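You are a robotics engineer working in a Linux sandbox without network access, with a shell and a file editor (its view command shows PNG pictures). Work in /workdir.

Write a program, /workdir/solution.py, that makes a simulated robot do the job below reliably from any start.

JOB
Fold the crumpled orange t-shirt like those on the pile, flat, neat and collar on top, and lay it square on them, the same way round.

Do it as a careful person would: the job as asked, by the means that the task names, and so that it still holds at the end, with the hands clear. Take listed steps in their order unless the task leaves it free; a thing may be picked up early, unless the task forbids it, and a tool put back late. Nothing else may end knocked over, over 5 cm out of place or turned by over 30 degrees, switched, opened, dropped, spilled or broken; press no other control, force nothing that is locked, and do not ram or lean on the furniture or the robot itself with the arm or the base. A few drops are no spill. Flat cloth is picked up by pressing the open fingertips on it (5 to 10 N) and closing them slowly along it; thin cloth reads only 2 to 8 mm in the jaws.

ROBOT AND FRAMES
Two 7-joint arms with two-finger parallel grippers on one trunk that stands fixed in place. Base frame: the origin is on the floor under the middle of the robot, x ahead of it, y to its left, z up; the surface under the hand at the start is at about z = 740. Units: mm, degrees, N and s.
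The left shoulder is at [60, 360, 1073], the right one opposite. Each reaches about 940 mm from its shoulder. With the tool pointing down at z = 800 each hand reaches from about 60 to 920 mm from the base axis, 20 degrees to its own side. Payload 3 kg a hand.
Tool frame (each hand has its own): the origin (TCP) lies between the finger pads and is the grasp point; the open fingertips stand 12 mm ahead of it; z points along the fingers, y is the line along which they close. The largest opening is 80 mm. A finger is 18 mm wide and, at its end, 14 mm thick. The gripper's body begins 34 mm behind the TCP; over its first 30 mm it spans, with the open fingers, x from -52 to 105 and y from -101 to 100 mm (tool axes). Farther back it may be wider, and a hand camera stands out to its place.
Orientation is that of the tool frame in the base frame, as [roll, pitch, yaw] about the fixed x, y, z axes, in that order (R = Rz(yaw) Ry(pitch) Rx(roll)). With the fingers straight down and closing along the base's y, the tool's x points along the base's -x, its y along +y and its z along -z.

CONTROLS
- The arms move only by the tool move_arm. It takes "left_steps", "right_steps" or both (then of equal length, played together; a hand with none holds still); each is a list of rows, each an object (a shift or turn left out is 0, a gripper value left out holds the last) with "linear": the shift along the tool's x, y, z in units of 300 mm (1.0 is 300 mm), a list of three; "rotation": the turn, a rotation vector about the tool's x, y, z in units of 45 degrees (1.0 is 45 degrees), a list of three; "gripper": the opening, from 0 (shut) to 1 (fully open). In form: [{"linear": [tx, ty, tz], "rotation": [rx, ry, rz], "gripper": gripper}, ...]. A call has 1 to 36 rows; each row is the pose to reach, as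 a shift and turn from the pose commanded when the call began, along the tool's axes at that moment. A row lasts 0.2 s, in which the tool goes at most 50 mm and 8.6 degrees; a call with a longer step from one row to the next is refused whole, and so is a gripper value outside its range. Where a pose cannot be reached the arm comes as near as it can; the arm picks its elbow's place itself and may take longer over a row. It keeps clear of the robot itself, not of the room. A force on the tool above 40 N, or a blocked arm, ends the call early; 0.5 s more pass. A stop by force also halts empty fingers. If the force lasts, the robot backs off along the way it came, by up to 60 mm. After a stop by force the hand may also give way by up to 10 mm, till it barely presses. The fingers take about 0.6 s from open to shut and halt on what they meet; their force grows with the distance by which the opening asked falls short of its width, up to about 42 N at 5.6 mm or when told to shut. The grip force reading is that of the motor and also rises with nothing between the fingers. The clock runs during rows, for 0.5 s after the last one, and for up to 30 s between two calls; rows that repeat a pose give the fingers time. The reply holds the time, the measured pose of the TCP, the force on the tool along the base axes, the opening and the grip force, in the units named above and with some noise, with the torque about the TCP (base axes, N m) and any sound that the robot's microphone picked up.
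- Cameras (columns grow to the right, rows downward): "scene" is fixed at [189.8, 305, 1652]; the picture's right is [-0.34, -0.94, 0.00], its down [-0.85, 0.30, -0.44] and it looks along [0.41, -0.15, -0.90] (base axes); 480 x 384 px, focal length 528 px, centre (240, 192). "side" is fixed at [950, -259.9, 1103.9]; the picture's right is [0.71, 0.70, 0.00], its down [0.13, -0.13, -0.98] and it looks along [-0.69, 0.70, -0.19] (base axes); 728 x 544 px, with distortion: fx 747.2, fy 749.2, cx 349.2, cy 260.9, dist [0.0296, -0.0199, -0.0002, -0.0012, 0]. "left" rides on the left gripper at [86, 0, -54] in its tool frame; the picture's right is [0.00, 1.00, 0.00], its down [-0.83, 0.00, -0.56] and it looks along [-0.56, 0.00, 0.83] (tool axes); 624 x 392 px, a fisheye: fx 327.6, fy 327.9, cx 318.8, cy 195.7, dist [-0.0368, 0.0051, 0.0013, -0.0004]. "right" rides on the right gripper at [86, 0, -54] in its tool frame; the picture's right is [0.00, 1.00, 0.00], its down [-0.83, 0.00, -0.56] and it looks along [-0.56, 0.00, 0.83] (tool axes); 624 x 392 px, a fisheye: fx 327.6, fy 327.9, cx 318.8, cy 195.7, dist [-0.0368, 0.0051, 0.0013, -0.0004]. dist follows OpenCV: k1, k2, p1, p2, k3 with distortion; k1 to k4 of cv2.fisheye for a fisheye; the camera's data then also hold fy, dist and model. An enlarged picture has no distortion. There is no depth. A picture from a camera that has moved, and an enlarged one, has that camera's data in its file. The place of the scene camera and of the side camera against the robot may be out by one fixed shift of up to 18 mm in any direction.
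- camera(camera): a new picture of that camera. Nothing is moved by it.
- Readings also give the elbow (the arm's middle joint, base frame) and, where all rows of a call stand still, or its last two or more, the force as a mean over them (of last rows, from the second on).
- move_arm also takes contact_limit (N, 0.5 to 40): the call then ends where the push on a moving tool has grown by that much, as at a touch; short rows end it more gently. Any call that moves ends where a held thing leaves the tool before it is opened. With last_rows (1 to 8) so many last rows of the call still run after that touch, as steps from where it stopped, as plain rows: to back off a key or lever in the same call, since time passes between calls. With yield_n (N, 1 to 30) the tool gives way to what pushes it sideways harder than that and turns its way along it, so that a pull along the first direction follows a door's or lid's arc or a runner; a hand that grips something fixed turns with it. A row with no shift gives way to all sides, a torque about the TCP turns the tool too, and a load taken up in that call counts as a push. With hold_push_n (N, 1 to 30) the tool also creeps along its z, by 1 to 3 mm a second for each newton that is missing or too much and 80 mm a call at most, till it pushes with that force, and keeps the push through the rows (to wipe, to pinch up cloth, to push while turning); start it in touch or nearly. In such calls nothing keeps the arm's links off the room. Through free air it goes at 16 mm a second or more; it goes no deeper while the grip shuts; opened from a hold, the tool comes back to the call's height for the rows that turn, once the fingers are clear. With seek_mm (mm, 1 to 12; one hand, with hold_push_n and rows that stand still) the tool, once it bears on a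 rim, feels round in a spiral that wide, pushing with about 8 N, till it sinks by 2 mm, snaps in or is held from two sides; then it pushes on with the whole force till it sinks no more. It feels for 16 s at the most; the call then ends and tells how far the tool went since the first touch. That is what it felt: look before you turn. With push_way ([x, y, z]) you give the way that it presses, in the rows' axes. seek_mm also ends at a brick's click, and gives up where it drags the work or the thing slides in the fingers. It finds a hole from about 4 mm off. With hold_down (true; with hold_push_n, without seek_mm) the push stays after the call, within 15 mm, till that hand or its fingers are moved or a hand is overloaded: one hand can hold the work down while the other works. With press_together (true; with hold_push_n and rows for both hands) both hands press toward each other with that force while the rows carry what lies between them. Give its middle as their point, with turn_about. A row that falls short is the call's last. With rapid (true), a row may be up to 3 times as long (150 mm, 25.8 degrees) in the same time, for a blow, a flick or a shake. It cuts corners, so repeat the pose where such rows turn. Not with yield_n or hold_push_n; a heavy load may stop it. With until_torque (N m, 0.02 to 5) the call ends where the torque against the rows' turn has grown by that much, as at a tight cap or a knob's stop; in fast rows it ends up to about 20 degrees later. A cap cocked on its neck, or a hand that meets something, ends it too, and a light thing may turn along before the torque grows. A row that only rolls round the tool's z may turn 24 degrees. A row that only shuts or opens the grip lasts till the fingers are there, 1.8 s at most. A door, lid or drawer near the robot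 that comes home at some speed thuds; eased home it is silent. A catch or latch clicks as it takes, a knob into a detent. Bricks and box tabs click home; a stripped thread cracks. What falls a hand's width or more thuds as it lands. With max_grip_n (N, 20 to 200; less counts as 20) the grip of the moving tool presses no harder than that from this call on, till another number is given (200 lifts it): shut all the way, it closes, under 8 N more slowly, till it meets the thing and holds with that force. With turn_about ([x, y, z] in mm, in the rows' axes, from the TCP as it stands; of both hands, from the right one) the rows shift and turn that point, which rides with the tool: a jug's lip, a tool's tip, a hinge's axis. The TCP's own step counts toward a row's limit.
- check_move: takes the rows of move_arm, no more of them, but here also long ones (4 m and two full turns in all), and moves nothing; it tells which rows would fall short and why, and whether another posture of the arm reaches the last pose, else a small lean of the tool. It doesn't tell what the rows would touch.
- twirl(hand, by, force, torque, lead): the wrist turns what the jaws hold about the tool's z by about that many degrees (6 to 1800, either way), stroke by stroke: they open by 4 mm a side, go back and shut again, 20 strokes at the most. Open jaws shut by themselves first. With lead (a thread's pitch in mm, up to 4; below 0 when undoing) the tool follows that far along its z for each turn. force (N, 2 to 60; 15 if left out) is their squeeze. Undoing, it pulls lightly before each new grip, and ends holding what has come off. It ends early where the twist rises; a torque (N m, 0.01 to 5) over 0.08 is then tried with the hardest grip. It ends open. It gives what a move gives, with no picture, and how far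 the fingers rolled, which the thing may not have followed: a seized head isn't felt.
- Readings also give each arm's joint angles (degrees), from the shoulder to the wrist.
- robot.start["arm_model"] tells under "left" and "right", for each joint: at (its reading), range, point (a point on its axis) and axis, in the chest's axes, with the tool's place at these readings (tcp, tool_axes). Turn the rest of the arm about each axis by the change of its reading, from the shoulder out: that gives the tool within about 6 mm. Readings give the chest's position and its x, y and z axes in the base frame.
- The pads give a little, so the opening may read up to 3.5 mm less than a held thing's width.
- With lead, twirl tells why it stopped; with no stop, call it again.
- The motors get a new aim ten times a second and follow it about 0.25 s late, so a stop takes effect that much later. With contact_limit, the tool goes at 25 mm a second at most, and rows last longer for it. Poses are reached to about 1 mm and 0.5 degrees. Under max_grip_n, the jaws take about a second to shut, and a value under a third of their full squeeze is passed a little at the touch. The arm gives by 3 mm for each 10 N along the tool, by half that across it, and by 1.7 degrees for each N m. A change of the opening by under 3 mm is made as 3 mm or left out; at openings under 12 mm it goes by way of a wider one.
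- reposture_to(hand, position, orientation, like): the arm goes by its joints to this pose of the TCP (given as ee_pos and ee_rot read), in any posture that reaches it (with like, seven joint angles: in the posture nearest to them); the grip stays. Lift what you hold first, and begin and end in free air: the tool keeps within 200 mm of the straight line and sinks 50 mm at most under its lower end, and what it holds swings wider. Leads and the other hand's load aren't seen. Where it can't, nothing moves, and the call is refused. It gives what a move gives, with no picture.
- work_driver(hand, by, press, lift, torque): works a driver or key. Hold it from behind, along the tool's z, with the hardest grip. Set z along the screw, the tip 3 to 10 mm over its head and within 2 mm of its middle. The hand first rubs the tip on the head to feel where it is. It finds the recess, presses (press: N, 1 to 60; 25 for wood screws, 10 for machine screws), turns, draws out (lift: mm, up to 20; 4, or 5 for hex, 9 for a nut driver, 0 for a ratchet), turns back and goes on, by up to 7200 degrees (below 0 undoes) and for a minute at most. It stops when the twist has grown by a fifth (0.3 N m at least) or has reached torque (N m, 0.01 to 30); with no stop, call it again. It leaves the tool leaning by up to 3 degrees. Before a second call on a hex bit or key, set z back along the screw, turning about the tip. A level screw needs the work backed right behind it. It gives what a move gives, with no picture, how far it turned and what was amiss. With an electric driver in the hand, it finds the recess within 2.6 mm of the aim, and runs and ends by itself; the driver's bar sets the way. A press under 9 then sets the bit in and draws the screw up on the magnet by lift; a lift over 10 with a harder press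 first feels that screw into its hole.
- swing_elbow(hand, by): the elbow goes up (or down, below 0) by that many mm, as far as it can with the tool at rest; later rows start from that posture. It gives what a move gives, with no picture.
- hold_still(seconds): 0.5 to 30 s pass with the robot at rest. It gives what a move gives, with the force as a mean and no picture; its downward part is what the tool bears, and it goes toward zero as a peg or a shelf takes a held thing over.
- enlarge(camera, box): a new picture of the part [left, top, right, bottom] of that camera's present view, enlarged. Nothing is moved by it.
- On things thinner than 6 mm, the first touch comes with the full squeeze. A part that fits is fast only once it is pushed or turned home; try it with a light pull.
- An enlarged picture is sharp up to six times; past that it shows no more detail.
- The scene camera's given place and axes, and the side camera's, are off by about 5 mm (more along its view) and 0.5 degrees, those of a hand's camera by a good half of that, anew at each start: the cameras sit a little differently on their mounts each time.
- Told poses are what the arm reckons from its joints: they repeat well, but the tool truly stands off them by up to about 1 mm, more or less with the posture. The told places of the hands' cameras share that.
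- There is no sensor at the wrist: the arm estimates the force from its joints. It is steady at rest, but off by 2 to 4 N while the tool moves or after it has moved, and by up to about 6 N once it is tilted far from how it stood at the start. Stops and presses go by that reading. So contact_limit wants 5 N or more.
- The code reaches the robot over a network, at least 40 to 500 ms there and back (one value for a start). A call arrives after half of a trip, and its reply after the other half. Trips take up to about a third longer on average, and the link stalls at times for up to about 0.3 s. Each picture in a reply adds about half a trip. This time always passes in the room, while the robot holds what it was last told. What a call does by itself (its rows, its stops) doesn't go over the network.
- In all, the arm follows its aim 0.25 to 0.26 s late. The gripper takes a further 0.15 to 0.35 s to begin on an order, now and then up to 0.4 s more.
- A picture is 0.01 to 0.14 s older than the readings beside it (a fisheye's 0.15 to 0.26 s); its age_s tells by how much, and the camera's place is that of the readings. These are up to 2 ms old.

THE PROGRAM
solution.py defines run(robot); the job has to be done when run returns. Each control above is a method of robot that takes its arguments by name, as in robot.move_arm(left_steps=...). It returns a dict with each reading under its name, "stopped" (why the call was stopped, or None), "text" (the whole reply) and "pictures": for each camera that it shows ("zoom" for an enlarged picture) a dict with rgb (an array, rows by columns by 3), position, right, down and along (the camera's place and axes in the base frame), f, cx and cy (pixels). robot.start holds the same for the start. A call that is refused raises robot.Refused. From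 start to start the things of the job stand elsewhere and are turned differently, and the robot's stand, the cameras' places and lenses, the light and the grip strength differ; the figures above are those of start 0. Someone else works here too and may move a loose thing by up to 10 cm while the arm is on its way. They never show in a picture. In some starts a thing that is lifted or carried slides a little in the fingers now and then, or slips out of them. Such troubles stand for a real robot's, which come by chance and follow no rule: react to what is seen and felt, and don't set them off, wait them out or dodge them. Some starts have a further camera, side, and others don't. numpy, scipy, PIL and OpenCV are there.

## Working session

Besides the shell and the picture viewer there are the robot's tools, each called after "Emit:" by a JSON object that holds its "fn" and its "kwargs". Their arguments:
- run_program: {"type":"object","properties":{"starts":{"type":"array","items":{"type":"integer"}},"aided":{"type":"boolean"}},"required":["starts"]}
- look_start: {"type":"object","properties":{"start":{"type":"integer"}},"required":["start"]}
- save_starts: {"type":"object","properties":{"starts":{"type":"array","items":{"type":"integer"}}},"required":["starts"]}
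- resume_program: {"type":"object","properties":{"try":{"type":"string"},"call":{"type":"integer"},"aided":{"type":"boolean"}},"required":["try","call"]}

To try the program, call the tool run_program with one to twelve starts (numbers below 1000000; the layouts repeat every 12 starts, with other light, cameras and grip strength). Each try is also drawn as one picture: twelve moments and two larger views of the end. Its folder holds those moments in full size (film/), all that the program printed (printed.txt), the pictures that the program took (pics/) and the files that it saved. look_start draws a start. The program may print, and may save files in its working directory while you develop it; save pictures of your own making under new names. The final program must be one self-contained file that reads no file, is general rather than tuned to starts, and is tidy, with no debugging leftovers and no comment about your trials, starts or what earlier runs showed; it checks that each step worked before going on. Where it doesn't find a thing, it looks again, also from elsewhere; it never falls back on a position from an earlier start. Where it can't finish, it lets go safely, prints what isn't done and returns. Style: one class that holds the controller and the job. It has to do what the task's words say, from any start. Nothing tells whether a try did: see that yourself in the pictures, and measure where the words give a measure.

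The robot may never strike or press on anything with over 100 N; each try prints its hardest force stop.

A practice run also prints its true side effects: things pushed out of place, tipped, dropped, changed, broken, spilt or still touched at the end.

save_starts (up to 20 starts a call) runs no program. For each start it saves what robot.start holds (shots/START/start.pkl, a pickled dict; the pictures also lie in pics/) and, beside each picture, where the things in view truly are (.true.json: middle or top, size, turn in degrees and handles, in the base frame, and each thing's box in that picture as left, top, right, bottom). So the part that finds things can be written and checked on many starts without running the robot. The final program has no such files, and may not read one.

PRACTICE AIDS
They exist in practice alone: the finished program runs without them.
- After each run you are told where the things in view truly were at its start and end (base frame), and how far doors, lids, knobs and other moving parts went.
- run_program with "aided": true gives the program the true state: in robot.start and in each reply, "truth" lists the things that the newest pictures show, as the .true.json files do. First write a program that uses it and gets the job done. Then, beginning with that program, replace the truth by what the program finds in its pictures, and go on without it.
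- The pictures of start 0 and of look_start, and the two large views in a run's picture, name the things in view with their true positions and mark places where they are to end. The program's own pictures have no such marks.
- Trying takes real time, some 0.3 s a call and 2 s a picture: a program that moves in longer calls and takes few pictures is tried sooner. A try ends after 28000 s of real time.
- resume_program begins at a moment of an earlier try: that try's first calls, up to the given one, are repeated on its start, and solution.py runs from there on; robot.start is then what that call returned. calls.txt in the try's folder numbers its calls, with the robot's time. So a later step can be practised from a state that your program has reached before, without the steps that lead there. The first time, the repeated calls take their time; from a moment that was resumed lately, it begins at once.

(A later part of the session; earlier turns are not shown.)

```bash
cd /workdir && sed -n 520,1100p main.py
```

```text
        inner = points_of(cv2.erode(mask.astype(np.uint8), disc(margin)) > 0)
        if not len(inner):
            raise Setback("the shirt lies out of reach")
        return inner[np.argmax(inner @ unit(direction))]

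    def chest_frame(self, mask):
        """The frame at the collar of a shirt that lies crosswise, and how well collar and far flank fit its outline."""
        depth = sum(cv2.distanceTransform(side.astype(np.uint8), cv2.DIST_L2, 5) for side in (mask, ~mask)) * CELL - CELL / 2
        nearness = 1 / (1 + (depth / 6) ** 2)
        parts = dotted(COLLAR, 6), dotted(FLANK, 14)
        cloth = points_of(mask)
        top = cloth[:, 1].max()
        origins = np.stack(np.meshgrid(np.arange(cloth[:, 0].min(), cloth[:, 0].max(), 4), np.arange(top - 50, top + 30, 2)), -1).reshape(-1, 2)
        best = (0.0,)
        for angle in np.arange(66.0, 115.0, 1.5):
            fits = [sample(nearness, origins[:, None] + Frame((0, 0), angle).at(*part.T)).mean(axis=1) for part in parts]
            i = np.argmax(fits[0] + fits[1])
            if fits[0][i] + fits[1][i] > best[0]:
                best = fits[0][i] + fits[1][i], Frame(origins[i], angle), fits[0][i], fits[1][i]
        self.note("chest", best[1].origin, best[1].angle, 100 * best[2], 100 * best[3])
        return best[1:]

    def hem_frame(self, mask):
        """The frame at the far corner of the hem, how much of that corner is missing, and the hem's slant."""
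        outline = outline_of(mask)
        frame = Frame(outline[np.argmax(outline @ unit(-50))], 90.0)
        for _ in range(2):
            s, w = np.arange(30.0, 300.0, 10.0), np.arange(40.0, 220.0, 10.0)
            side, hem = self.straight(s, self.edge(mask, frame, s, -1)), self.straight(w, self.end(mask, frame, w, -1))
            frame = Frame(frame.at(np.polyval(hem, side[1]), side[1]), frame.angle + np.degrees(np.arctan(side[0])))
        missing = np.linalg.norm(outline - frame.origin, axis=1).min()
        self.note("hem", frame.origin, frame.angle, missing, np.degrees(hem[0]))
        return frame, missing, np.degrees(hem[0])

    @staticmethod
    def sleeve_tip(mask, chest):
        outline = outline_of(mask & (MAP_Y > chest.origin[1] - 330))
        return outline[np.argmax(outline @ unit(chest.angle - 80))]

    def packet_frame(self, mask):
        """The frame, length and width of the folded shirt, from the middle of its right end."""
        frame, size = self.rectangle(mask, 90.0)
        for _ in range(2):
            s = np.arange(40 - size[0] / 2, size[0] / 2 - 80, 10.0)
            near, far = (self.straight(s, self.edge(mask, frame, s, side)) for side in (1, -1))
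            frame = Frame(frame.at(0, (near[1] + far[1]) / 2), frame.angle + np.degrees((near[0] + far[0]) / 2))
        w = np.arange(-100.0, 101.0, 10.0)
        first, last = self.known((middling(self.end(mask, frame, w, -1)), np.fmax.reduce(self.end(mask, frame, w, 1))))
        self.note("packet", frame.at(first, 0), frame.angle, last - first, near[1] - far[1], np.degrees(near[0] - far[0]))
        return Frame(frame.at(first, 0), frame.angle), last - first, near[1] - far[1]

    # ---------------------------------------------------------------- the job

    def choose_workplace(self):
        """Where the middle of the hem is to lie: beside the pile, on the table and in reach of both hands."""
        self.pile_side = self.pile.origin[1] + self.pile_size[1] / 2
        x = max(self.near_edge + 150, 530.0)
        easy, utmost = (352 - np.sqrt(reach ** 2 - (x + 60) ** 2) for reach in (790, 875))
        y = min(max(easy, self.pile_side + 100), max(utmost, self.left_edge - LENGTH - 20))
        x_most = 60 + np.sqrt(800 ** 2 - min(y + 25 + 360, 800) ** 2) - 215
        self.work = np.array([max(self.near_edge + 150, min(x_most, x)), y])
        self.note("work", self.work)

    def spread_out(self, mask):
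        self.return_pile()
        self.face_down, self.flips = False, 0
        self.turn_crosswise(self.shake_out(mask))

    def shake_out(self, mask):
        """Lift the shirt by its two most pointed ends and draw it out on the table; the right hand keeps its hold."""
        right, left = sorted(self.tips(mask)[:2], key=lambda tip: tip[1])
        yaw = {"left": -90, "right": 90}
        grips = {}
        for hand, tip in (("left", left), ("right", right)):
            inward = self.inward(mask, tip)
            grips[hand] = place(tip + 22 * unit(inward), 0, nearest_turn(inward, yaw[hand], 180.0))
        self.pinch(grips, 32, 40, 6)
        y = np.clip(200.0, self.work[1] + 290, self.left_edge - 260)
        far = self.farthest_x("right", y - 225, 700) - 20

        def way(*stations):
            return {hand: [place((x, y + side * 215), height, yaw[hand]) for x, height in stations] for hand, side in (("left", 1), ("right", -1))}
        lift = way((far - 160, 600), (far - 60, 700), (far, 690))
        self.carry({hand: [self.shifted(hand, up=100), *lift[hand]] for hand in HANDS}, ease=6)
        self.note("snap")
        self.carry(way((far - 30, 635), (far - 230, 530), (340, 310)), ease=3)
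        self.let_go(["left"])
        self.carry({"right": [self.shifted("right", (-20, -70), -50)]})
        return Frame((750 - LENGTH, y), 0.0)

    def turn_crosswise(self, frame):
        """Take the shoulder on the held side as well, and lay the shirt along the table's edge."""
        colour = self.look({"left": frame.at(LENGTH - 120, -20)})
        mask = self.shirt_in(colour)
        self.face_down = len(self.ink(colour, mask)) < 110
        spot = self.innermost(mask & (np.hypot(MAP_X - SHOULDER["left"][0], MAP_Y - SHOULDER["left"][1]) < 845), 30, frame.angle - 42)
        self.note("shoulder", spot)
        self.pinch({"left": place(spot, 0, frame.angle)}, 50)
        self.turn_over(SIDE_SPAN, {"left": 440.0, "right": 380.0}, {"left": 90, "right": 90}, max(self.work[1] - 45, self.pile_side + 100))

    def turn_over(self, span, drops, yaw, hem_y, skew=0.0):
        """Lift the shirt by its side till it hangs by `drops` from the hands, and draw it out toward the robot."""
        ys = {"right": hem_y + 15, "left": hem_y + 15 + span}
        # The hem's corner has to land before the rest of the lower edge, or it is turned under.
        landing = {"left": [(80, SLEEVE + 60), (140, SLEEVE + 35), (100, SLEEVE - 5), (5, 24), (-45, -8)],
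                   "right": [(60, SLEEVE + 30), (70, 100), (50, 60), (5, -3), (-45, -30)]}
        ways = {}
        for hand, drop in drops.items():
            touch = self.work[0] + HALF_WIDTH + 15 + (skew if hand == "left" else -skew)
            home = touch - drop - 5
            low = np.interp(np.hypot(home - SHOULDER[hand][0], ys[hand] - SHOULDER[hand][1]), [200, 290], [70, 16])
            stations = [(touch + x, drop + height) for x, height in landing[hand]]
            stations += [(touch - 0.31 * drop, 0.81 * drop), (touch - 0.71 * drop, 0.47 * drop), (touch - 0.95 * drop, 0.17 * drop),
                         (home, low + 8), (max(home, 2 * self.near_edge - home), low)]
            ways[hand] = [place((min(x, self.farthest_x(hand, ys[hand], height) - 5), ys[hand]), height, yaw[hand]) for x, height in stations]
        self.carry({hand: [self.shifted(hand, up=60), raised((self.aim[hand] + way[0]) / 2, 130), *way[:2]] for hand, way in ways.items()}, 40, ease=6)
        self.note("snap")
        self.carry({hand: way[2:] for hand, way in ways.items()}, 32, ease=2)
        self.note("snap")
        self.let_go(HANDS, (-25, 0))
        self.face_down = not self.face_down

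    def fold_near_side(self, mask):
        """Pinch the ends of the far crease and turn the shirt over: that side then lies folded, next to the robot."""
        self.flips += 1
        chest, _, _ = self.chest_frame(mask)
        hem, _, _ = self.hem_frame(mask)
        fingers = np.array([-1, 0, 1]) * (PINCH / 2 + 7)
        shoulder = max(-152.0, self.side(mask, chest, -80, -1) + 12)
        flap = 12.0 if shoulder > -152 else HALF_WIDTH - 142
        spots = {"left": chest.at(self.known(np.fmin.reduce(self.end(mask, chest, fingers[int(flap < 30):] + shoulder, 1))) - 14, shoulder),
                 "right": hem.at(self.known(np.fmax.reduce(self.end(mask, hem, fingers[int(flap < 30):] + flap, -1))) + 22, flap)}
        line = spots["left"] - spots["right"]
        self.note("spots", spots["left"], spots["right"], np.linalg.norm(line))
        self.pinch({hand: place(spots[hand], 0, heading(line) + turn) for hand, turn in (("left", -180), ("right", 0))}, least=3.3)
        self.turn_over(CREASE_SPAN, {"left": 383.0, "right": 366.0}, {"left": -90, "right": 90}, self.work[1], 11.0)

    @staticmethod
    def arc(crease, way, length, height):
        """The poses that carry an edge over the crease's pose, along the unit vector `way`."""
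        return [crease + [*way * length * along, height + length * up, 0, 0, 0]
                for along, up in ((-0.75, 0.45), (-0.4, 0.72), (0, 0.82), (0.45, 0.68), (0.8, 0.35), (1, 0))]

    def lay_flaw(self, mask):
        """How far the shirt with one side folded is from its due shape; up to 1 is good."""
        chest, collar_fit, flank_fit = self.chest_frame(mask)
        hem, missing, slant = self.hem_frame(mask)
        flaws = [(1 - collar_fit) / 0.3, (1 - flank_fit) / 0.55, abs(self.side(mask, chest, -90, 1) - WIDTH_AT_CHEST / 2) / 11,
                 abs(self.side(mask, hem, 70, 1) - HALF_WIDTH - WIDTH_AT_HEM / 2) / 18, missing / 14, abs(slant) / 5,
                 (SLEEVE_TIP + chest.of(self.sleeve_tip(mask, chest))[1]) / 30]
        self.note("lay flaws", np.array(flaws))
        return max(flaws)

    def fold_far_side(self, mask):
        """Take the far sleeve and the far corner of the hem, and lay them over the back."""
        chest, _, _ = self.chest_frame(mask)
        hem, _, _ = self.hem_frame(mask)
        at_chest = 0.7 * self.side(mask, chest, -90, 1) - 0.85 * WIDTH_AT_CHEST
        ends = [chest.at(-600, self.side(mask, chest, -600, 1) - WIDTH_AT_HEM), chest.at(-90, at_chest)]
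        crease = Frame(ends[1], heading(ends[1] - ends[0]))
        edges = {"left": self.sleeve_tip(mask, chest) - 6 * crease.axes[0], "right": hem.at(22, 0)}
        bites = {"left": 38, "right": 30}
        pleats = {"left": np.clip(SLEEVE_TIP + chest.of(edges["left"])[1], 0, 30), "right": 0}
        self.note("spots", *crease.of(edges["left"]), *crease.of(edges["right"]), pleats["left"])
        # The sleeve stays flat only if the fingers close across its upper seam.
        self.pinch({hand: place(edges[hand] + (bites[hand] - PINCH / 2) * crease.axes[1], 0, crease.angle + turn)
                    for hand, turn in (("left", -132), ("right", 0))})
        ways = {}
        for hand in HANDS:
            s, w = crease.of(edges[hand]) - [0, pleats[hand]]
            ways[hand] = np.array(self.arc(place(crease.at(s, 0), 0, 0), crease.axes[1], -w - bites[hand] - 2, 13))
            # A grip that is askew to the crease is mirrored by the fold.
            yaw = self.aim[hand][3]
            ways[hand][:, 3] = np.linspace(yaw, 2 * nearest_turn(crease.angle, yaw, 180.0) - yaw, len(ways[hand]))
        self.carry(ways, 28, ease=2)
        self.note("snap")
        self.let_go(HANDS, 45 * crease.axes[1])

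    @staticmethod
    def abreast(frame, hand, s, w, height, tilt=0.0):
        """The pose of a hand at the folded shirt's end, tilted along s; the hands lean apart to make room for each other."""
        spot = frame.at(s, w)
        if hand == "left":
            apart = np.interp(np.linalg.norm(spot - SHOULDER[hand][:2]), [510, 590], [14, 0])
            return place(spot, height, frame.angle - 270, tilt * frame.axes[0] + apart * frame.axes[1])
        return place(spot, height, frame.angle - 90, tilt * frame.axes[0] - 15 * frame.axes[1])

    def corners(self, mask, frame, end):
        """Where each hand takes that end (+1 or -1) of the folded shirt, as (s, w) on its edge."""
        rough = self.known(middling(self.end(mask, frame, np.arange(-100.0, 101.0, 10.0), end)))
        found = {}
        for hand, side in (("left", -1), ("right", 1)):
            w = self.side(mask, frame, rough - end * 47, side) - side * (27 if end > 0 else 23)
            found[hand] = np.array([self.known(middling(self.end(mask, frame, w + np.arange(-8.0, 9.0, 4.0), end))), w])
        self.note("corners", *found.values())
        return found

    def strip_flaw(self, mask):
        """How far the shirt with both sides folded is from its due shape; up to 1 is good."""
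        frame, length, _ = self.packet_frame(mask)
        chest, collar_fit, _ = self.chest_frame(mask)
        s = np.linspace(40, length - 48, 12)
        due = np.interp(s, [75, length - 90], [WIDTH_AT_HEM, WIDTH_AT_CHEST]) / 2
        bulge = self.known([side * self.edge(mask, frame, s, side) - due for side in (1, -1)])
        flaws = [(1 - collar_fit) / 0.35, abs(frame.of(chest.origin)[1]) / 16, np.abs(bulge).max() / 15]
        self.note("strip flaws", np.array(flaws), np.int32(bulge).tolist())
        return max(flaws)

    def fold_in_half(self, mask):
        """Draw the strip along till both hands will reach its shoulders, and lay the hem on them."""
        frame, _, _ = self.packet_frame(mask)
        hem, shoulders = self.corners(mask, frame, -1), self.corners(mask, frame, 1)
        self.pinch({hand: self.abreast(frame, hand, s + HEM_BITE / 2 - 5, w, 0) for hand, (s, w) in hem.items()}, HEM_BITE + 10, 22, 6, 3.3, 0.5)
        askew = {hand: self.aim[hand][3] - self.abreast(frame, hand, 0, 0, 0)[3] for hand in HANDS}
        s, w = shoulders["right"]
        draw = next((draw for draw in range(15, 500, 5) if self.seated("right", self.abreast(frame, "right", s - draw - 8, w, 8, -7), 0) is not None), 500)
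        pile = frame.of(self.pile.at(0, self.pile_size[1] / 2))[0]
        draw = min(draw, s - pile - 368)
        # Near the pile the hem is drawn upward, so that it stays clear of it.
        height = np.interp(pile - hem["right"][0] + draw, [-80, 0, 100, 260], [50, 100, 150, 230])
        sag = np.interp(height, [50, 110, 150, 230], [8, 28, 46, 90])
        drawn = {hand: self.abreast(frame, hand, s + HEM_BITE + sag - draw, w, height) + [0, 0, 0, askew[hand], 0, 0] for hand, (s, w) in hem.items()}
        self.note("draw", draw, height, self.reaching("left", drawn["left"])[1])
        drawn["right"][4] += 12
        self.carry({hand: [(self.aim[hand] + drawn[hand]) / 2 + [*frame.axes[0] * (sag + draw / 2) / 2, 0.35 * height, 0, 0, 0], drawn[hand]] for hand in HANDS}, 25, ease=2)
        self.note("snap")
        length = np.mean([shoulders[hand][0] - hem[hand][0] for hand in HANDS]) / 2 - HEM_BITE - 12
        ways = {hand: np.array(self.arc(self.abreast(frame, hand, s + HEM_BITE + length - draw, w, 0), frame.axes[0], length, 20)[:4]) for hand, (s, w) in hem.items()}
        for hand, way in ways.items():
            way[:, 3] += askew[hand] * np.array([0.7, 0.3, 0, -0.4])
        self.carry({hand: way[int(height > 140):] for hand, way in ways.items()}, 28, ease=2)
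        s, w = frame.of_map()
        window = (np.abs(s - shoulders["right"][0] + draw) < 110) & (np.abs(w) < 220)
        shoulders = self.corners(self.shirt_in(self.glance(HANDS, 6.0) * window[..., None]), frame, 1)
        self.carry({hand: [self.abreast(frame, hand, s - HEM_BITE - short, w, height) - [0, 0, 0, askew[hand], 0, 0] for short, height in ((55, 110), (10, 40), (2, 19))]
                    for hand, (s, w) in shoulders.items()}, 25, ease=2)
        self.note("snap")
        self.let_go(HANDS, 48 * frame.axes[0])

    def push_pile(self, aside):
        """Push the pile to the left (or, below 0, to the right) with both fingertips on its lowest shirt."""
        side = np.sign(aside)
        reach = self.pile_size[1] / 2 + 15

        def pose(push, height, lean):
            return place(self.pile.at(10, side * (push - reach)), height, self.pile.angle + 89, lean * self.pile.axes[1])
        # On the way back the lean keeps the gripper's body off the shirt that has been laid on top.
        leans = range(-30 if side < 0 else 0, 0)
        lean = next((lean for lean in leans if np.allclose(self.reaching("right", pose(-35, 6, lean))[0], pose(-35, 6, lean))), 0)
        self.travel({"right": pose(-30, 150, lean)}, 80)
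        self.carry({"right": [pose(-25, 6, lean)]}, 30, ease=2)
        self.move({"right": [pose(abs(aside), 6, lean)]}, 14, ease=3)
        self.note("snap")
        self.pile = Frame(self.pile.at(0, self.pile.of(self.aim["right"][:2])[1] + side * reach), self.pile.angle)
        back = -35 * side * self.pile.axes[1]
        self.move({"right": [self.shifted("right", back, 8), self.shifted("right", 1.4 * back, 150)]}, 30)

    def bring_pile(self, goal):
        for _ in range(4):
            aside = self.pile.of(goal)[1]
            if abs(aside) < 20:
                return
            self.push_pile(aside)
            self.look_at_pile(9.0)
            self.find_pile()
        raise Setback("the pile does not slide to its place")

    def return_pile(self):
        if self.pile_home is not None:
            self.bring_pile(self.pile_home)
            self.pile_home = None

    def fetch_pile(self, mask):
        """Slide the pile toward the folded shirt till the left hand reaches its far corner, and look at both."""
        self.look_at_pile(9.0)
        self.find_pile()
        if self.pile_home is None:
            self.pile_home = self.pile.origin
        room = self.pile.of(outline_of(mask))[1].min() - self.pile_size[1] / 2 - 30
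        need = next((aside for aside in range(0, 900, 5) if np.linalg.norm(self.pile.at(DRAWN_OUT, 118 + aside) - SHOULDER["left"][:2]) < 812), room)
        self.note("aside", need, room)
        self.bring_pile(self.pile.at(0, max(min(room, need), 0)))
        return self.shirt_in(self.merged(9.0))

    def lift_packet(self, mask):
        """Scoop up shoulders and hem together and begin to lift them; gives the frame, the hanging length and each hand's w."""
        frame, _, _ = self.packet_frame(mask)
        corners = self.corners(mask, frame, 1)
        self.pinch({hand: self.abreast(frame, hand, s - PACKET_BITE / 2 + 5, w, 0, -4) for hand, (s, w) in corners.items()}, PACKET_BITE + 10, 36, 6, 3.0, 0.5)
        grips = dict(self.aim)
        askew = {hand: np.array([0, 0, 0, grips[hand][3] - self.abreast(frame, hand, 0, 0, 0)[3], 0, 0]) for hand in HANDS}
        shoulders = {hand: frame.at(s - 22, 1.05 * w) for hand, (s, w) in corners.items()}
        hang, middle = np.mean(list(corners.values()), axis=0) - [PACKET_BITE, 0]
        frame = Frame(frame.at(0, middle), frame.angle)
        ws = {hand: 1.02 * (corners[hand][1] - middle) for hand in HANDS}
        rising = {hand: self.abreast(frame, hand, hang - 5, w, 50) + askew[hand] for hand, w in ws.items()}
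        self.carry({hand: [rising[hand], self.abreast(frame, hand, 0.85 * hang, w, 0.4 * hang)] for hand, w in ws.items()}, 32, ease=2)
        self.note("hands")
        if max(self.orange_share(hand, spot, 14, 4.0) for hand, spot in shoulders.items()) > 0.5:
            self.carry({hand: [rising[hand], raised(grips[hand], 10)] for hand in HANDS}, 25, ease=2)
            self.let_go(HANDS, 48 * frame.axes[0])
            raise Setback("a shoulder stayed on the table")
        return frame, hang, ws, askew

    def recheck_pile(self):
        """With the shirt hanging before it, see whether the pile's collar end is still where it was."""
        s, w = self.pile.of_map()
        seen = blobs(self.orange(self.glance(["right"], 35.0)) & (s > -90) & (np.abs(w) < 280) & (MAP_Y > self.right_edge), 30000)
        if seen:
            frame, _ = self.rectangle(seen[0], 0.0)
            frame = Frame(frame.origin, nearest_turn(frame.angle, self.pile.angle, 90.0))
            s, w = frame.of(outline_of(seen[0]))
            now = Frame(frame.at(s.max() - self.pile_size[0] / 2, 0), frame.angle)
            self.note("recheck", now.origin - self.pile.origin, now.angle - self.pile.angle, np.ptp(w))
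            if abs(np.ptp(w) - self.pile_size[1]) < 25 and np.linalg.norm(now.origin - self.pile.origin) > 20:
                self.pile_home = self.pile_home + now.origin - self.pile.origin
                self.pile = now

    def top_frame(self):
        """The frame on the pile in which the hands stand abreast: s runs from the collar to the fold."""
        return Frame(self.pile.at(0, 2), self.pile.angle + 180)

    def lay_on_pile(self, mask):
        """Lift the folded shirt till it hangs, set its fold at the pile's near edge and lay it forward."""
        frame, hang, ws, askew = self.lift_packet(self.fetch_pile(mask))
        top = self.top_frame()
        turning = [Frame(frame.at(0.2 * hang, 0), angle) for angle in np.linspace(frame.angle, top.angle, 6)]
        self.carry({hand: [self.abreast(frame, hand, 0.6 * hang, w, 0.68 * hang),
                           *[self.abreast(turned, hand, 0, w, hang + 60) for turned in turning],
                           self.abreast(top, hand, hang - LANDING, w - 150, PILE_HEIGHT + hang + 50),
                           self.abreast(top, hand, hang - LANDING, w, PILE_HEIGHT + hang + 40)] for hand, w in ws.items()}, 32, ease=4)
        self.note("snap")
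        self.recheck_pile()
        top = self.top_frame()
        stations = (0, 1.14), (0.02, 0.98), (0.22, 0.875), (0.54, 0.64), (0.77, 0.41), (0.94, 0.19), (1, 0.075)
        self.carry({hand: [self.abreast(top, hand, (1 - along) * hang - LANDING, w, PILE_HEIGHT + up * hang) - along * askew[hand]
                           for along, up in stations] for hand, w in ws.items()}, 25, ease=2)
        self.note("snap")
        self.let_go(HANDS, -48 * top.axes[0])

    def inspect(self):
        """Look at the shirt on the pile; gives the frame of its print and how far the cloth extends on each side."""
        colour = self.look_at_pile(50.0)
        found = [mask for mask in blobs(self.orange(colour)) if sample(mask, self.pile.origin)]
        if not found:
            raise Setback("the pile is not in view")
        self.note("map", colour, found[0])
        ink = self.ink(colour, found[0])
        if len(ink) < 110:
            raise Setback("the shirt does not lie with its chest on top")
        centre, _, angle = cv2.minAreaRect(np.float32(ink))
        s, w = self.pile.of(outline_of(found[0]))
        extent = {"collar": s.max() + 6, "fold": -s.min(), "left": w.max(), "right": -w.min()}
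        self.note("inspect", self.pile.of(centre), nearest_turn(angle, 0, 90.0) - self.pile.angle, np.array(list(extent.values())),
                  "front", self.end(found[0], self.pile, [125, 110, 76, 0, -76, -110, -125], 1) + 6, "back", self.end(found[0], self.pile, [110, 0, -110], -1),
                  "left", self.edge(found[0], self.pile, [-150, 0, 120], 1), "right", self.edge(found[0], self.pile, [-150, 0, 120], -1))
        return Frame(centre, nearest_turn(angle, self.pile.angle, 90.0)), extent

    def draw_out_chest(self, starts, goals):
        """Pinch the shoulders and draw them forward over the hem, which stays behind."""
        top, ws = self.top_frame(), {"left": -110, "right": 110}
        self.middle = self.pile.at(-100, 0)
        self.pinch({hand: self.abreast(top, hand, -starts[hand], w, PILE_HEIGHT) for hand, w in ws.items()}, TUG_OPENING, 36, 5, 2.0, TUG_SWEEP)
        self.carry({hand: [self.abreast(top, hand, -np.interp(along, [0, 1], [starts[hand], goals[hand]]), 1.02 * w, PILE_HEIGHT + height)
                           for along, height in ((0.1, 18 + TUG_HEIGHT), (0.88, 18 + TUG_HEIGHT), (1, 12))] for hand, w in ws.items()}, 16, ease=2)
        self.note("snap")
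        self.note("hands")
        self.let_go(HANDS, -20 * top.axes[0])

    def square_up(self):
        logo, extent = self.inspect()
        for _ in range(2):
            s, skew = self.pile.of(logo.origin)[0], 50 * np.radians(logo.angle - self.pile.angle)
            if s > -25:
                break
            start = s + PRINT_TO_SHOULDER - TUG_BACK
            self.draw_out_chest({"left": start - skew, "right": start + skew}, dict.fromkeys(HANDS, DRAWN_OUT))
            logo, extent = self.inspect()
        if extent["collar"] < self.pile_size[0] / 2 + 5:
            self.draw_out_chest(dict.fromkeys(HANDS, DRAWN_OUT - 8), dict.fromkeys(HANDS, DRAWN_OUT + 16))
            logo, extent = self.inspect()

    def next_step(self, mask):
        """The step that the shirt's outline calls for."""
        frame, (length, width) = self.rectangle(mask, 90.0)
        crosswise = abs(frame.angle - 90) < 25
        folded = crosswise and self.face_down and width < 335 and area_of(mask) > 0.82 * length * width
        if folded and 300 < length < 420:
            return self.lay_on_pile
        if not (crosswise and 590 < length < 760 and area_of(mask) > 150000):
            return self.spread_out
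        leeway = 0.8 + 0.2 * self.flips
        if folded and self.strip_flaw(mask) < leeway:
            return self.fold_in_half
        if not folded and self.face_down and self.flips and self.lay_flaw(mask) < leeway:
            return self.fold_far_side
        return self.fold_near_side if self.flips < MOST_FLIPS else self.spread_out

    def fold(self):
        """Look and take the next step, till the shirt lies on the pile."""
        shift = np.zeros(2)
        for count in range(MOST_STEPS):
            if self.pile_home is None:
                self.choose_workplace()
            try:
                mask = self.look_at_work(shift)
                step = self.next_step(mask)
                self.note("STEP", step.__name__, self.flips, self.face_down)
                step(mask)
                if step == self.lay_on_pile:
                    return
                shift = np.zeros(2)
            except Setback as trouble:
                print("Trying again:", trouble)
                self.note("SETBACK", trouble)
                self.put_down()
                shift = 60 * unit(135 * count)
        raise Setback("the shirt could not be folded")

    def run(self):
        for steps in ((self.survey, self.fold, self.square_up), (self.return_pile,)):
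            try:
                for step in steps:
                    step()
            except Setback as trouble:
                print("Not done:", trouble)
                self.put_down()
        self.note("end")


def run(robot):
    ShirtFolder(robot).run()
```

```bash
cd /workdir && cat tmp/dev.py tmp/probe_arms.py tmp/poses.py tmp/ed.py
```

```text
import time as _time
class _Count:
    def __init__(self, robot): self._r = robot; self.n = 0; self.shirt = None; self.pile = {}
    def __getattr__(self, k):
        v = getattr(self._r, k)
        if k in ("move_arm", "camera", "enlarge", "hold_still", "check_move", "reposture_to", "swing_elbow"):
            def f(**kw):
                self.n += 1
                r = v(**kw)
                if k == "camera":
                    t = r.get("truth")
                    for x in (t.get("things") if isinstance(t, dict) else t) or []:
                        if x["name"] == "orange t-shirt": self.shirt = x
                        else: self.pile[x["centre"][2] > 760] = (x["centre"][:2], x["yaw"])
                if k != "camera":
                    with open("full.txt", "a") as f: print(f"--- #{self.n} {k}", {a: (len(b) if a.endswith("steps") else b) for a, b in kw.items()}, "\n" + r["text"], file=f)
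                return r
            return f
        return v

class Dev(ShirtFolder):
    t0 = _time.time(); k = 0; sn = {}
    def note(self, tag, *what):
        r = self.state
        np.set_printoptions(precision=1, suppress=True, legacy="1.25")
        with open("log.txt", "a") as f:
            if tag == "move":
                tail = [t for t in r["text"].split("chest axes")[1].split("\n")[1:] if t and "so far" not in t and "as much as was asked" not in t]
                tail += [t.replace("out of reach, approached as far as the arm can", "SHORT") for t in r["text"].split("\n") if "out of reach" in t]
                print(f"  #{self.robot.n} t={r['time']} ({_time.time()-self.t0:.0f})", *[f"{s[0]}{np.round(r[s+'_ee_pos'],0).astype(int).tolist()} F{np.round(r[s+'_contact_force']).astype(int).tolist()} o{r[s+'_opening']} j{np.round(r[s+'_joint angles'])[[2,3,5,6]].astype(int).tolist()}".replace(", ", ",") for s in HANDS], *(["!!", tail] if tail else []), file=f)
            elif tag == "snap":
                c = "side" if "side" in self.robot.start["pictures"] else "scene"; Dev.sn[Dev.k] = Dev.sn.get(Dev.k, 0) + 1
                cv2.imwrite(f"snap{Dev.k:02d}_{Dev.sn[Dev.k]}.png", self.robot.camera(camera=c)["pictures"][c]["rgb"][:, :, ::-1])
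            elif tag == "hands":
                cv2.imwrite(f"hands{Dev.k:02d}.png", np.hstack([self.robot.camera(camera=h)["pictures"][h]["rgb"][:, :, ::-1] for h in HANDS]))
            elif tag == "map":
                Dev.k += 1
                cv2.imwrite(f"map{Dev.k:02d}.png", np.dstack([what[0][:, :, ::-1], 254 + what[1]]).astype(np.uint8))
                x = self.robot.shirt
                print(f"map {Dev.k} after call {self.robot.n}", *([x["top_z"], "own", np.int32(x["own_corners"]).tolist(), "neck", x["neck"], "cor", np.int32(x["corners"]).tolist(), self.robot.pile] if x else []), file=f)
            elif tag == "end":
                for pose in (place(self.pile.at(0, 330), 110, -90, (0, -30)),):
                    self.travel({"right": raised(pose, 200)}, 80); self.move({"right": [pose]})
                    cv2.imwrite("end_side.png", self.robot.camera(camera="right")["pictures"]["right"]["rgb"][:, :, ::-1])
                    self.move({"right": [raised(pose, 200)]})
            else:
                print(tag, *[round(w, 1) if isinstance(w, float) else w for w in what], file=f)

def which_start(robot):
    p = np.array(robot.start["pictures"]["scene"]["position"])
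    k = min(KEYS, key=lambda k: np.linalg.norm(p - KEYS[k]))
    return k if np.linalg.norm(p - KEYS[k]) < 0.3 else None

def run(robot):
    v = VARIANTS.get(which_start(robot), {}) if "scene" in robot.start["pictures"] else {}
    globals().update(v)
    f = Dev(_Count(robot)); f.note("variant", v); f.run()

KEYS = {0: [189.8, 305.0, 1652.0], 1: [279.4, -148.9, 1673.0], 2: [238.5, 26.8, 1648.8], 3: [749.1, -46.3, 1616.7], 4: [425.0, -43.8, 1704.7], 5: [634.1, -5.1, 1641.8], 6: [822.7, -96.6, 1614.4], 7: [231.3, 169.4, 1648.5], 8: [797.5, 203.6, 1639.9], 9: [203.2, -99.7, 1630.9], 10: [298.8, 242.2, 1640.9], 11: [198.1, -272.2, 1630.0], 12: [277.5, 145.9, 1612.4], 13: [547.9, -122.7, 1687.2], 14: [612.8, -87.8, 1595.1], 15: [730.0, -75.6, 1569.9], 16: [323.0, -143.4, 1627.4], 17: [613.2, -101.6, 1604.0], 18: [321.0, 69.0, 1599.9], 19: [467.2, -0.5, 1659.9]}
VARIANTS = {k: dict(HEM_SWEEP=(0.4, 1.0)[a], PACKET_SWEEP=(0.5, 1.0)[b], PACKET_BITE=(44.0, 54.0)[c], TUG_OPENING=(28.0, 40.0)[d], TUG_HEIGHT=(20.0, 45.0)[f])
    for k, (a, b, c, d, f) in enumerate([(1,1,0,0,0), (0,0,1,1,1), (1,1,0,1,0), (0,1,1,0,1), (1,0,0,1,1), (0,1,0,0,1), (1,0,1,0,0), (0,0,1,1,0), (1,1,1,1,1), (1,1,0,0,1), (0,1,0,1,0), (1,0,1,0,1)])}

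class P(Dev):
    k2 = 5
    def note(s, tag, *w):
        if tag == 'draw': s.draw = int(w[0])
        if tag not in ('snap', 'hands', 'map', 'end'): Dev.note(s, tag, *w)
    def orange_share(s, *a): return 0
    def strip_flaw(s, m): return 0
    def pinch(s, grips, opening=PINCH, thickness=12.0, force=9.0, least=1.0, sweep=0.0):
        Dev.pinch(s, grips, opening, thickness, force, -1, sweep); s.holding = set(); s.held = True
    def let_go(s, *a): Dev.let_go(s, *a); s.k2 += 1; s.held = False
    def glance(s, hands, height):
        d = getattr(s, 'draw', 0)
        a, b = Frame((PX, PY - d), PA).of_map()
        m = (a > 0) & (a < 650) & (abs(b) < 137)
        if s.k2 > 5: m &= a > 325
        a, b = s.pile.of_map()
        m = (m if s.k2 < 7 else False) | ((abs(a) < 178) & (abs(b) < 141))
        s.col = np.where(m[..., None], np.float32([200, 100, 50]), np.float32([200, 200, 200]))
        if s.k2 >= 7: s.col[(abs(a - (-90 if s.k2 == 7 else 10)) < 10) & (abs(b) < 66)] = (100, 60, 55)
        return s.col
    def merged(s, h): return s.col
    def survey(s):
        s.pile = Frame(PP, 0.0); s.pile_size = (356, 282); s.near_edge, s.left_edge, s.right_edge = PP[0] - 205, PP[1] + 1014, PP[1] - 286
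        s.face_down = True; s.flips = 1
VARIANTS = {0: dict(TABLE_Z=860.0, PX=445, PY=135, PA=90, PP=(475, -94)), 10: dict(TABLE_Z=860.0, PX=425, PY=135, PA=88, PP=(475, -94)),
            1: dict(TABLE_Z=860.0, PX=435, PY=135, PA=92, PP=(475, -94)), 11: dict(TABLE_Z=860.0, PX=575, PY=-195, PA=90, PP=(625, -494)),
            2: dict(TABLE_Z=860.0, PX=535, PY=-240, PA=90, PP=(525, -544)), 3: dict(TABLE_Z=860.0, PX=535, PY=-310, PA=90, PP=(525, -644)), 4: dict(TABLE_Z=860.0, PX=570, PY=-15, PA=90, PP=(625, -244))}
def run(robot):
    v = VARIANTS.get(which_start(robot), {}); globals().update(v)
    f = P(_Count(robot)); f.note("variant", v); f.run()
import sys,re,numpy as np
sys.path.insert(0,'.')
from main import *
# poses.py RUN start first last
run_,st,a,b=sys.argv[1],sys.argv[2],int(sys.argv[3]),int(sys.argv[4])
t=open(f'runs/{run_}_start{st}/full.txt').read().split('--- #')[1:]
f=ShirtFolder.__new__(ShirtFolder)
for blk in t:
    n=int(blk.split()[0])
    if not a<=n<=b: continue
    f.state={k:eval(v) for k,v in re.findall(r'^(\w+(?: angles)?): (\[.*\]|[-\d.]+)$',blk,re.M)}
    print(n,f.state['time'],*[f"{h[0]}{np.round(f.measured(h,-90 if h=='left' else 90)).astype(int).tolist()} o{f.state[h+'_opening']}" for h in HANDS])
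class Ed:
    def __init__(s, f='main.py'): s.f = f; s.t = open(f).read()
    def rep(s, a, b):
        assert s.t.count(a) == 1, (s.t.count(a), a)
        s.t = s.t.replace(a, b)
    def between(s, a, b, new):
        assert s.t.count(a) == 1, (s.t.count(a), a)
        i = s.t.index(a); j = s.t.index(b, i)
        s.t = s.t[:i] + new + s.t[j:]
    def save(s): open(s.f, 'w').write(s.t)
```

```bash
cd /workdir && head -70 runs/022_start0/log.txt | cut -c1-330
```

```text
variant {'TABLE_Z': 860.0, 'PX': 445, 'PY': 135, 'PA': 90, 'PP': (475, -94)}
work [442.5 147. ]
  #1 t=2.9 (2) l[462,647,1412] F[0,-2,0] o80.1 j[-6,48,129,-38] r[423,147,1412] F[-1,0,0] o80.1 j[13,48,100,56]
pile [475. -94.] 0.0 [354. 280.]
STEP fold_in_half 1 True
packet [446. 136.] 90.0 648.0 272.0 0.0
corners [   0. -112.] [  0. 113.]
corners [ 648. -109.] [648. 109.]
  #2 t=9.0 (5) l[558,150,954] F[-1,-1,0] o47.9 j[15,121,56,-158] r[333,150,953] F[0,0,0] o47.9 j[17,124,41,83]
  #3 t=10.3 (5) l[558,149,894] F[0,-2,1] o47.9 j[18,123,48,-156] r[332,151,894] F[0,-1,1] o47.9 j[15,124,35,89]
  #4 t=13.1 (7) l[558,150,872] F[0,-1,1] o47.9 j[17,123,46,-156] r[333,150,872] F[0,0,0] o47.9 j[14,124,33,91]
dip left -1.3
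dip right -1.7
  #5 t=14.1 (7) l[557,150,872] F[1,-2,1] o47.9 j[18,124,45,-157] r[334,150,873] F[-1,0,0] o47.9 j[14,123,35,91]
  #6 t=16.8 (8) l[558,160,873] F[1,-3,1] o0.0 j[18,124,44,-158] r[333,160,873] F[-2,-1,-1] o0.0 j[14,121,36,91]
  #7 t=17.9 (9) l[558,160,872] F[1,-3,1] o0.0 j[18,124,44,-158] r[333,160,873] F[-2,-1,0] o0.0 j[14,121,36,91]
draw 370.0 230.0 0.0
  #8 t=22.8 (11) l[558,-106,1102] F[0,0,1] o0.0 j[27,82,75,-130] r[333,-106,1102] F[-2,0,0] o0.0 j[2,159,49,63]
  #9 t=27.2 (14) l[558,201,1078] F[0,-2,0] o0.0 j[101,120,69,-146] r[333,201,1078] F[-1,-2,0] o0.0 j[13,106,59,77]
corners [ 279. -109.] [279. 109.]
  #10 t=33.4 (17) l[555,370,902] F[2,-2,0] o0.0 j[84,122,82,-141] r[337,360,922] F[0,-1,0] o0.0 j[69,66,82,98] !! ['right hand SHORT: row 11 (row 11: the arm would meet the other arm; short by 23.0 mm and 0.0 degrees)']
SETBACK an arm could not follow its way
  #11 t=35.1 (18) l[555,371,1060] F[0,-2,0] o0.0 j[101,114,96,-144] r[336,360,1030] F[-1,0,-1] o0.0 j[72,60,90,93] !! ['right hand SHORT: row 4 (row 4: the arm would meet the other arm; short by 30.0 mm and 0.0 degrees)']
work [443.4 146. ]
  #12 t=41.1 (20) l[524,645,1413] F[0,-1,0] o80.1 j[62,44,123,-22] r[483,145,1413] F[0,-1,1] o80.1 j[98,46,101,69]
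  #13 t=44.1 (22) l[524,646,1412] F[1,-2,0] o80.1 j[-4,47,118,-33] r[483,146,1413] F[-1,-2,1] o80.1 j[98,46,101,69]
  #14 t=47.8 (23) l[523,646,1412] F[0,-1,1] o80.1 j[-4,48,118,-33] r[484,146,1412] F[-1,-2,-1] o80.1 j[6,48,92,50]
STEP lay_on_pile 1 True
  #15 t=49.0 (24) l[523,646,1412] F[1,-1,1] o80.1 j[-4,49,117,-33] r[484,146,1412] F[0,-2,-2] o80.1 j[6,48,92,50]
  #16 t=52.0 (25) l[394,380,1411] F[0,-2,1] o80.1 j[8,82,129,-6] r[444,-94,1413] F[-1,-1,-2] o80.1 j[2,52,132,37]
aside 0 -14.0
packet [446.  61.] 90.0 354.0 272.0 0.0
corners [ 354. -109.] [354. 109.]
  #17 t=59.5 (29) l[512,395,1086] F[1,0,0] o60.0 j[-51,123,80,-128] r[367,265,1087] F[-1,0,-3] o60.0 j[-48,81,73,56] !! ['stopped in row 20 (left hand): the arm was blocked (arm near the other arm); the commanded pose is now the measured one']
  #18 t=63.0 (31) l[555,396,968] F[0,-2,0] o60.0 j[8,124,64,-186] r[366,264,1089] F[-1,-1,0] o60.0 j[-48,81,73,56]
refused it found no way there; nothing moved
  #20 t=68.5 (33) l[555,395,924] F[0,-1,0] o60.0 j[17,126,58,-184] r[346,350,970] F[-2,0,-1] o60.0 j[29,65,73,88] !! ['right hand SHORT: row 6 (row 6: the arm would meet the other arm; short by 19.0 mm and 1.0 degrees)']
SETBACK an arm could not follow its way
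  #21 t=70.0 (34) l[555,395,1060] F[0,-2,-1] o60.0 j[16,118,76,-186] r[346,350,1059] F[-2,0,0] o60.0 j[29,56,83,83]
  #22 t=78.7 (38) l[420,690,1411] F[0,-3,0] o80.1 j[67,46,135,-32] r[380,189,1412] F[-1,-2,1] o80.1 j[40,47,98,65]
  #23 t=82.2 (39) l[422,689,1412] F[1,-2,-1] o80.1 j[-19,48,130,-46] r[380,189,1412] F[-2,-2,1] o80.1 j[40,47,98,65]
  #24 t=84.3 (40) l[422,688,1412] F[-1,-3,1] o80.1 j[-19,48,130,-46] r[381,188,1412] F[-1,-1,0] o80.1 j[8,48,98,60]
STEP lay_on_pile 1 True
  #25 t=85.7 (41) l[422,688,1412] F[-1,-3,1] o80.1 j[-19,48,130,-46] r[381,188,1412] F[0,-2,0] o80.1 j[8,48,98,60]
  #26 t=87.9 (42) l[392,380,1412] F[1,-1,0] o80.1 j[2,82,130,-4] r[445,-94,1412] F[-1,0,1] o80.1 j[-1,52,131,36]
aside 0 -14.0
packet [446.  61.] 90.0 354.0 272.0 0.0
corners [ 354. -109.] [354. 109.]
  #27 t=96.2 (46) l[537,392,1014] F[0,-2,0] o60.0 j[-72,125,70,-168] r[348,344,1014] F[0,0,-1] o60.0 j[-62,64,76,55] !! ['stopped in row 24 (left hand): the arm was blocked (arm near the other arm); the commanded pose is now the measured one']
refused it found no way there; nothing moved
refused it found no way there; nothing moved
  #30 t=101.1 (49) l[555,397,908] F[-1,-2,0] o60.0 j[-57,126,59,-202] r[337,388,926] F[-1,0,0] o60.0 j[39,48,80,90] !! ['right hand SHORT: row 4 (row 4: the arm would meet the other arm; short by 19.0 mm and 1.0 degrees)']
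SETBACK an arm could not follow its way
  #31 t=102.8 (49) l[555,395,1060] F[0,-3,0] o60.0 j[-65,118,76,-186] r[338,386,1060] F[0,0,-2] o60.0 j[44,46,86,87]
  #32 t=109.4 (52) l[464,584,1413] F[2,-3,0] o80.1 j[-69,52,132,-41] r[422,84,1411] F[-1,-2,0] o80.1 j[69,50,110,63]
  #33 t=111.9 (54) l[463,586,1412] F[1,-2,1] o80.1 j[-21,52,132,-33] r[422,84,1411] F[-2,-2,-1] o80.1 j[69,50,110,63]
  #34 t=114.9 (55) l[463,586,1412] F[1,-3,0] o80.1 j[-21,52,132,-33] r[423,86,1411] F[-1,0,0] o80.1 j[5,48,111,52]
STEP lay_on_pile 1 True
  #35 t=116.2 (56) l[463,586,1412] F[1,-3,0] o80.1 j[-21,52,132,-33] r[423,86,1412] F[-1,0,0] o80.1 j[5,48,111,52]
  #36 t=118.1 (57) l[393,380,1411] F[1,-3,0] o80.1 j[-5,82,129,-2] r[445,-94,1413] F[-1,0,0] o80.1 j[0,52,132,36]
aside 0 -14.0
packet [446.  61.] 90.0 354.0 272.0 0.0
corners [ 354. -109.] [354. 109.]
  #37 t=127.3 (62) l[556,394,968] F[0,-2,1] o60.0 j[-90,120,83,-149] r[341,381,980] F[-1,-1,-1] o60.0 j[53,47,87,90] !! ['right hand SHORT: row 25 (row 25: the arm would meet the other arm; short by 18.0 mm and 2.0 degrees)']
  #38 t=131.6 (64) l[555,395,968] F[0,-2,1] o60.0 j[9,124,64,-186] r[342,382,980] F[-1,-1,0] o60.0 j[53,47,87,90]
refused it found no way there; nothing moved
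  #40 t=133.9 (65) l[556,395,908] F[1,-3,1] o60.0 j[-3,127,56,-188] r[338,395,909] F[-2,-1,-1] o60.0 j[50,44,82,91]
  #41 t=138.0 (67) l[556,396,872] F[0,-2,1] o60.0 j[-3,127,51,-188] r[338,396,873] F[-1,-1,-1] o60.0 j[48,44,79,92]
dip left -4.4
dip right -4.2
```

Emit:
{"fn": "save_starts", "kwargs": {"starts": [22,24,34,36]}}

```text
shots/22: start.pkl, pics/000_scene.true.json, pics/000_right.true.json, pics/000_left.true.json, pics/000_side.true.json
shots/24: start.pkl, pics/000_scene.true.json, pics/000_right.true.json, pics/000_left.true.json, pics/000_side.true.json
shots/34: start.pkl, pics/000_scene.true.json, pics/000_right.true.json, pics/000_left.true.json, pics/000_side.true.json
shots/36: start.pkl, pics/000_scene.true.json, pics/000_right.true.json, pics/000_left.true.json, pics/000_side.true.json
```

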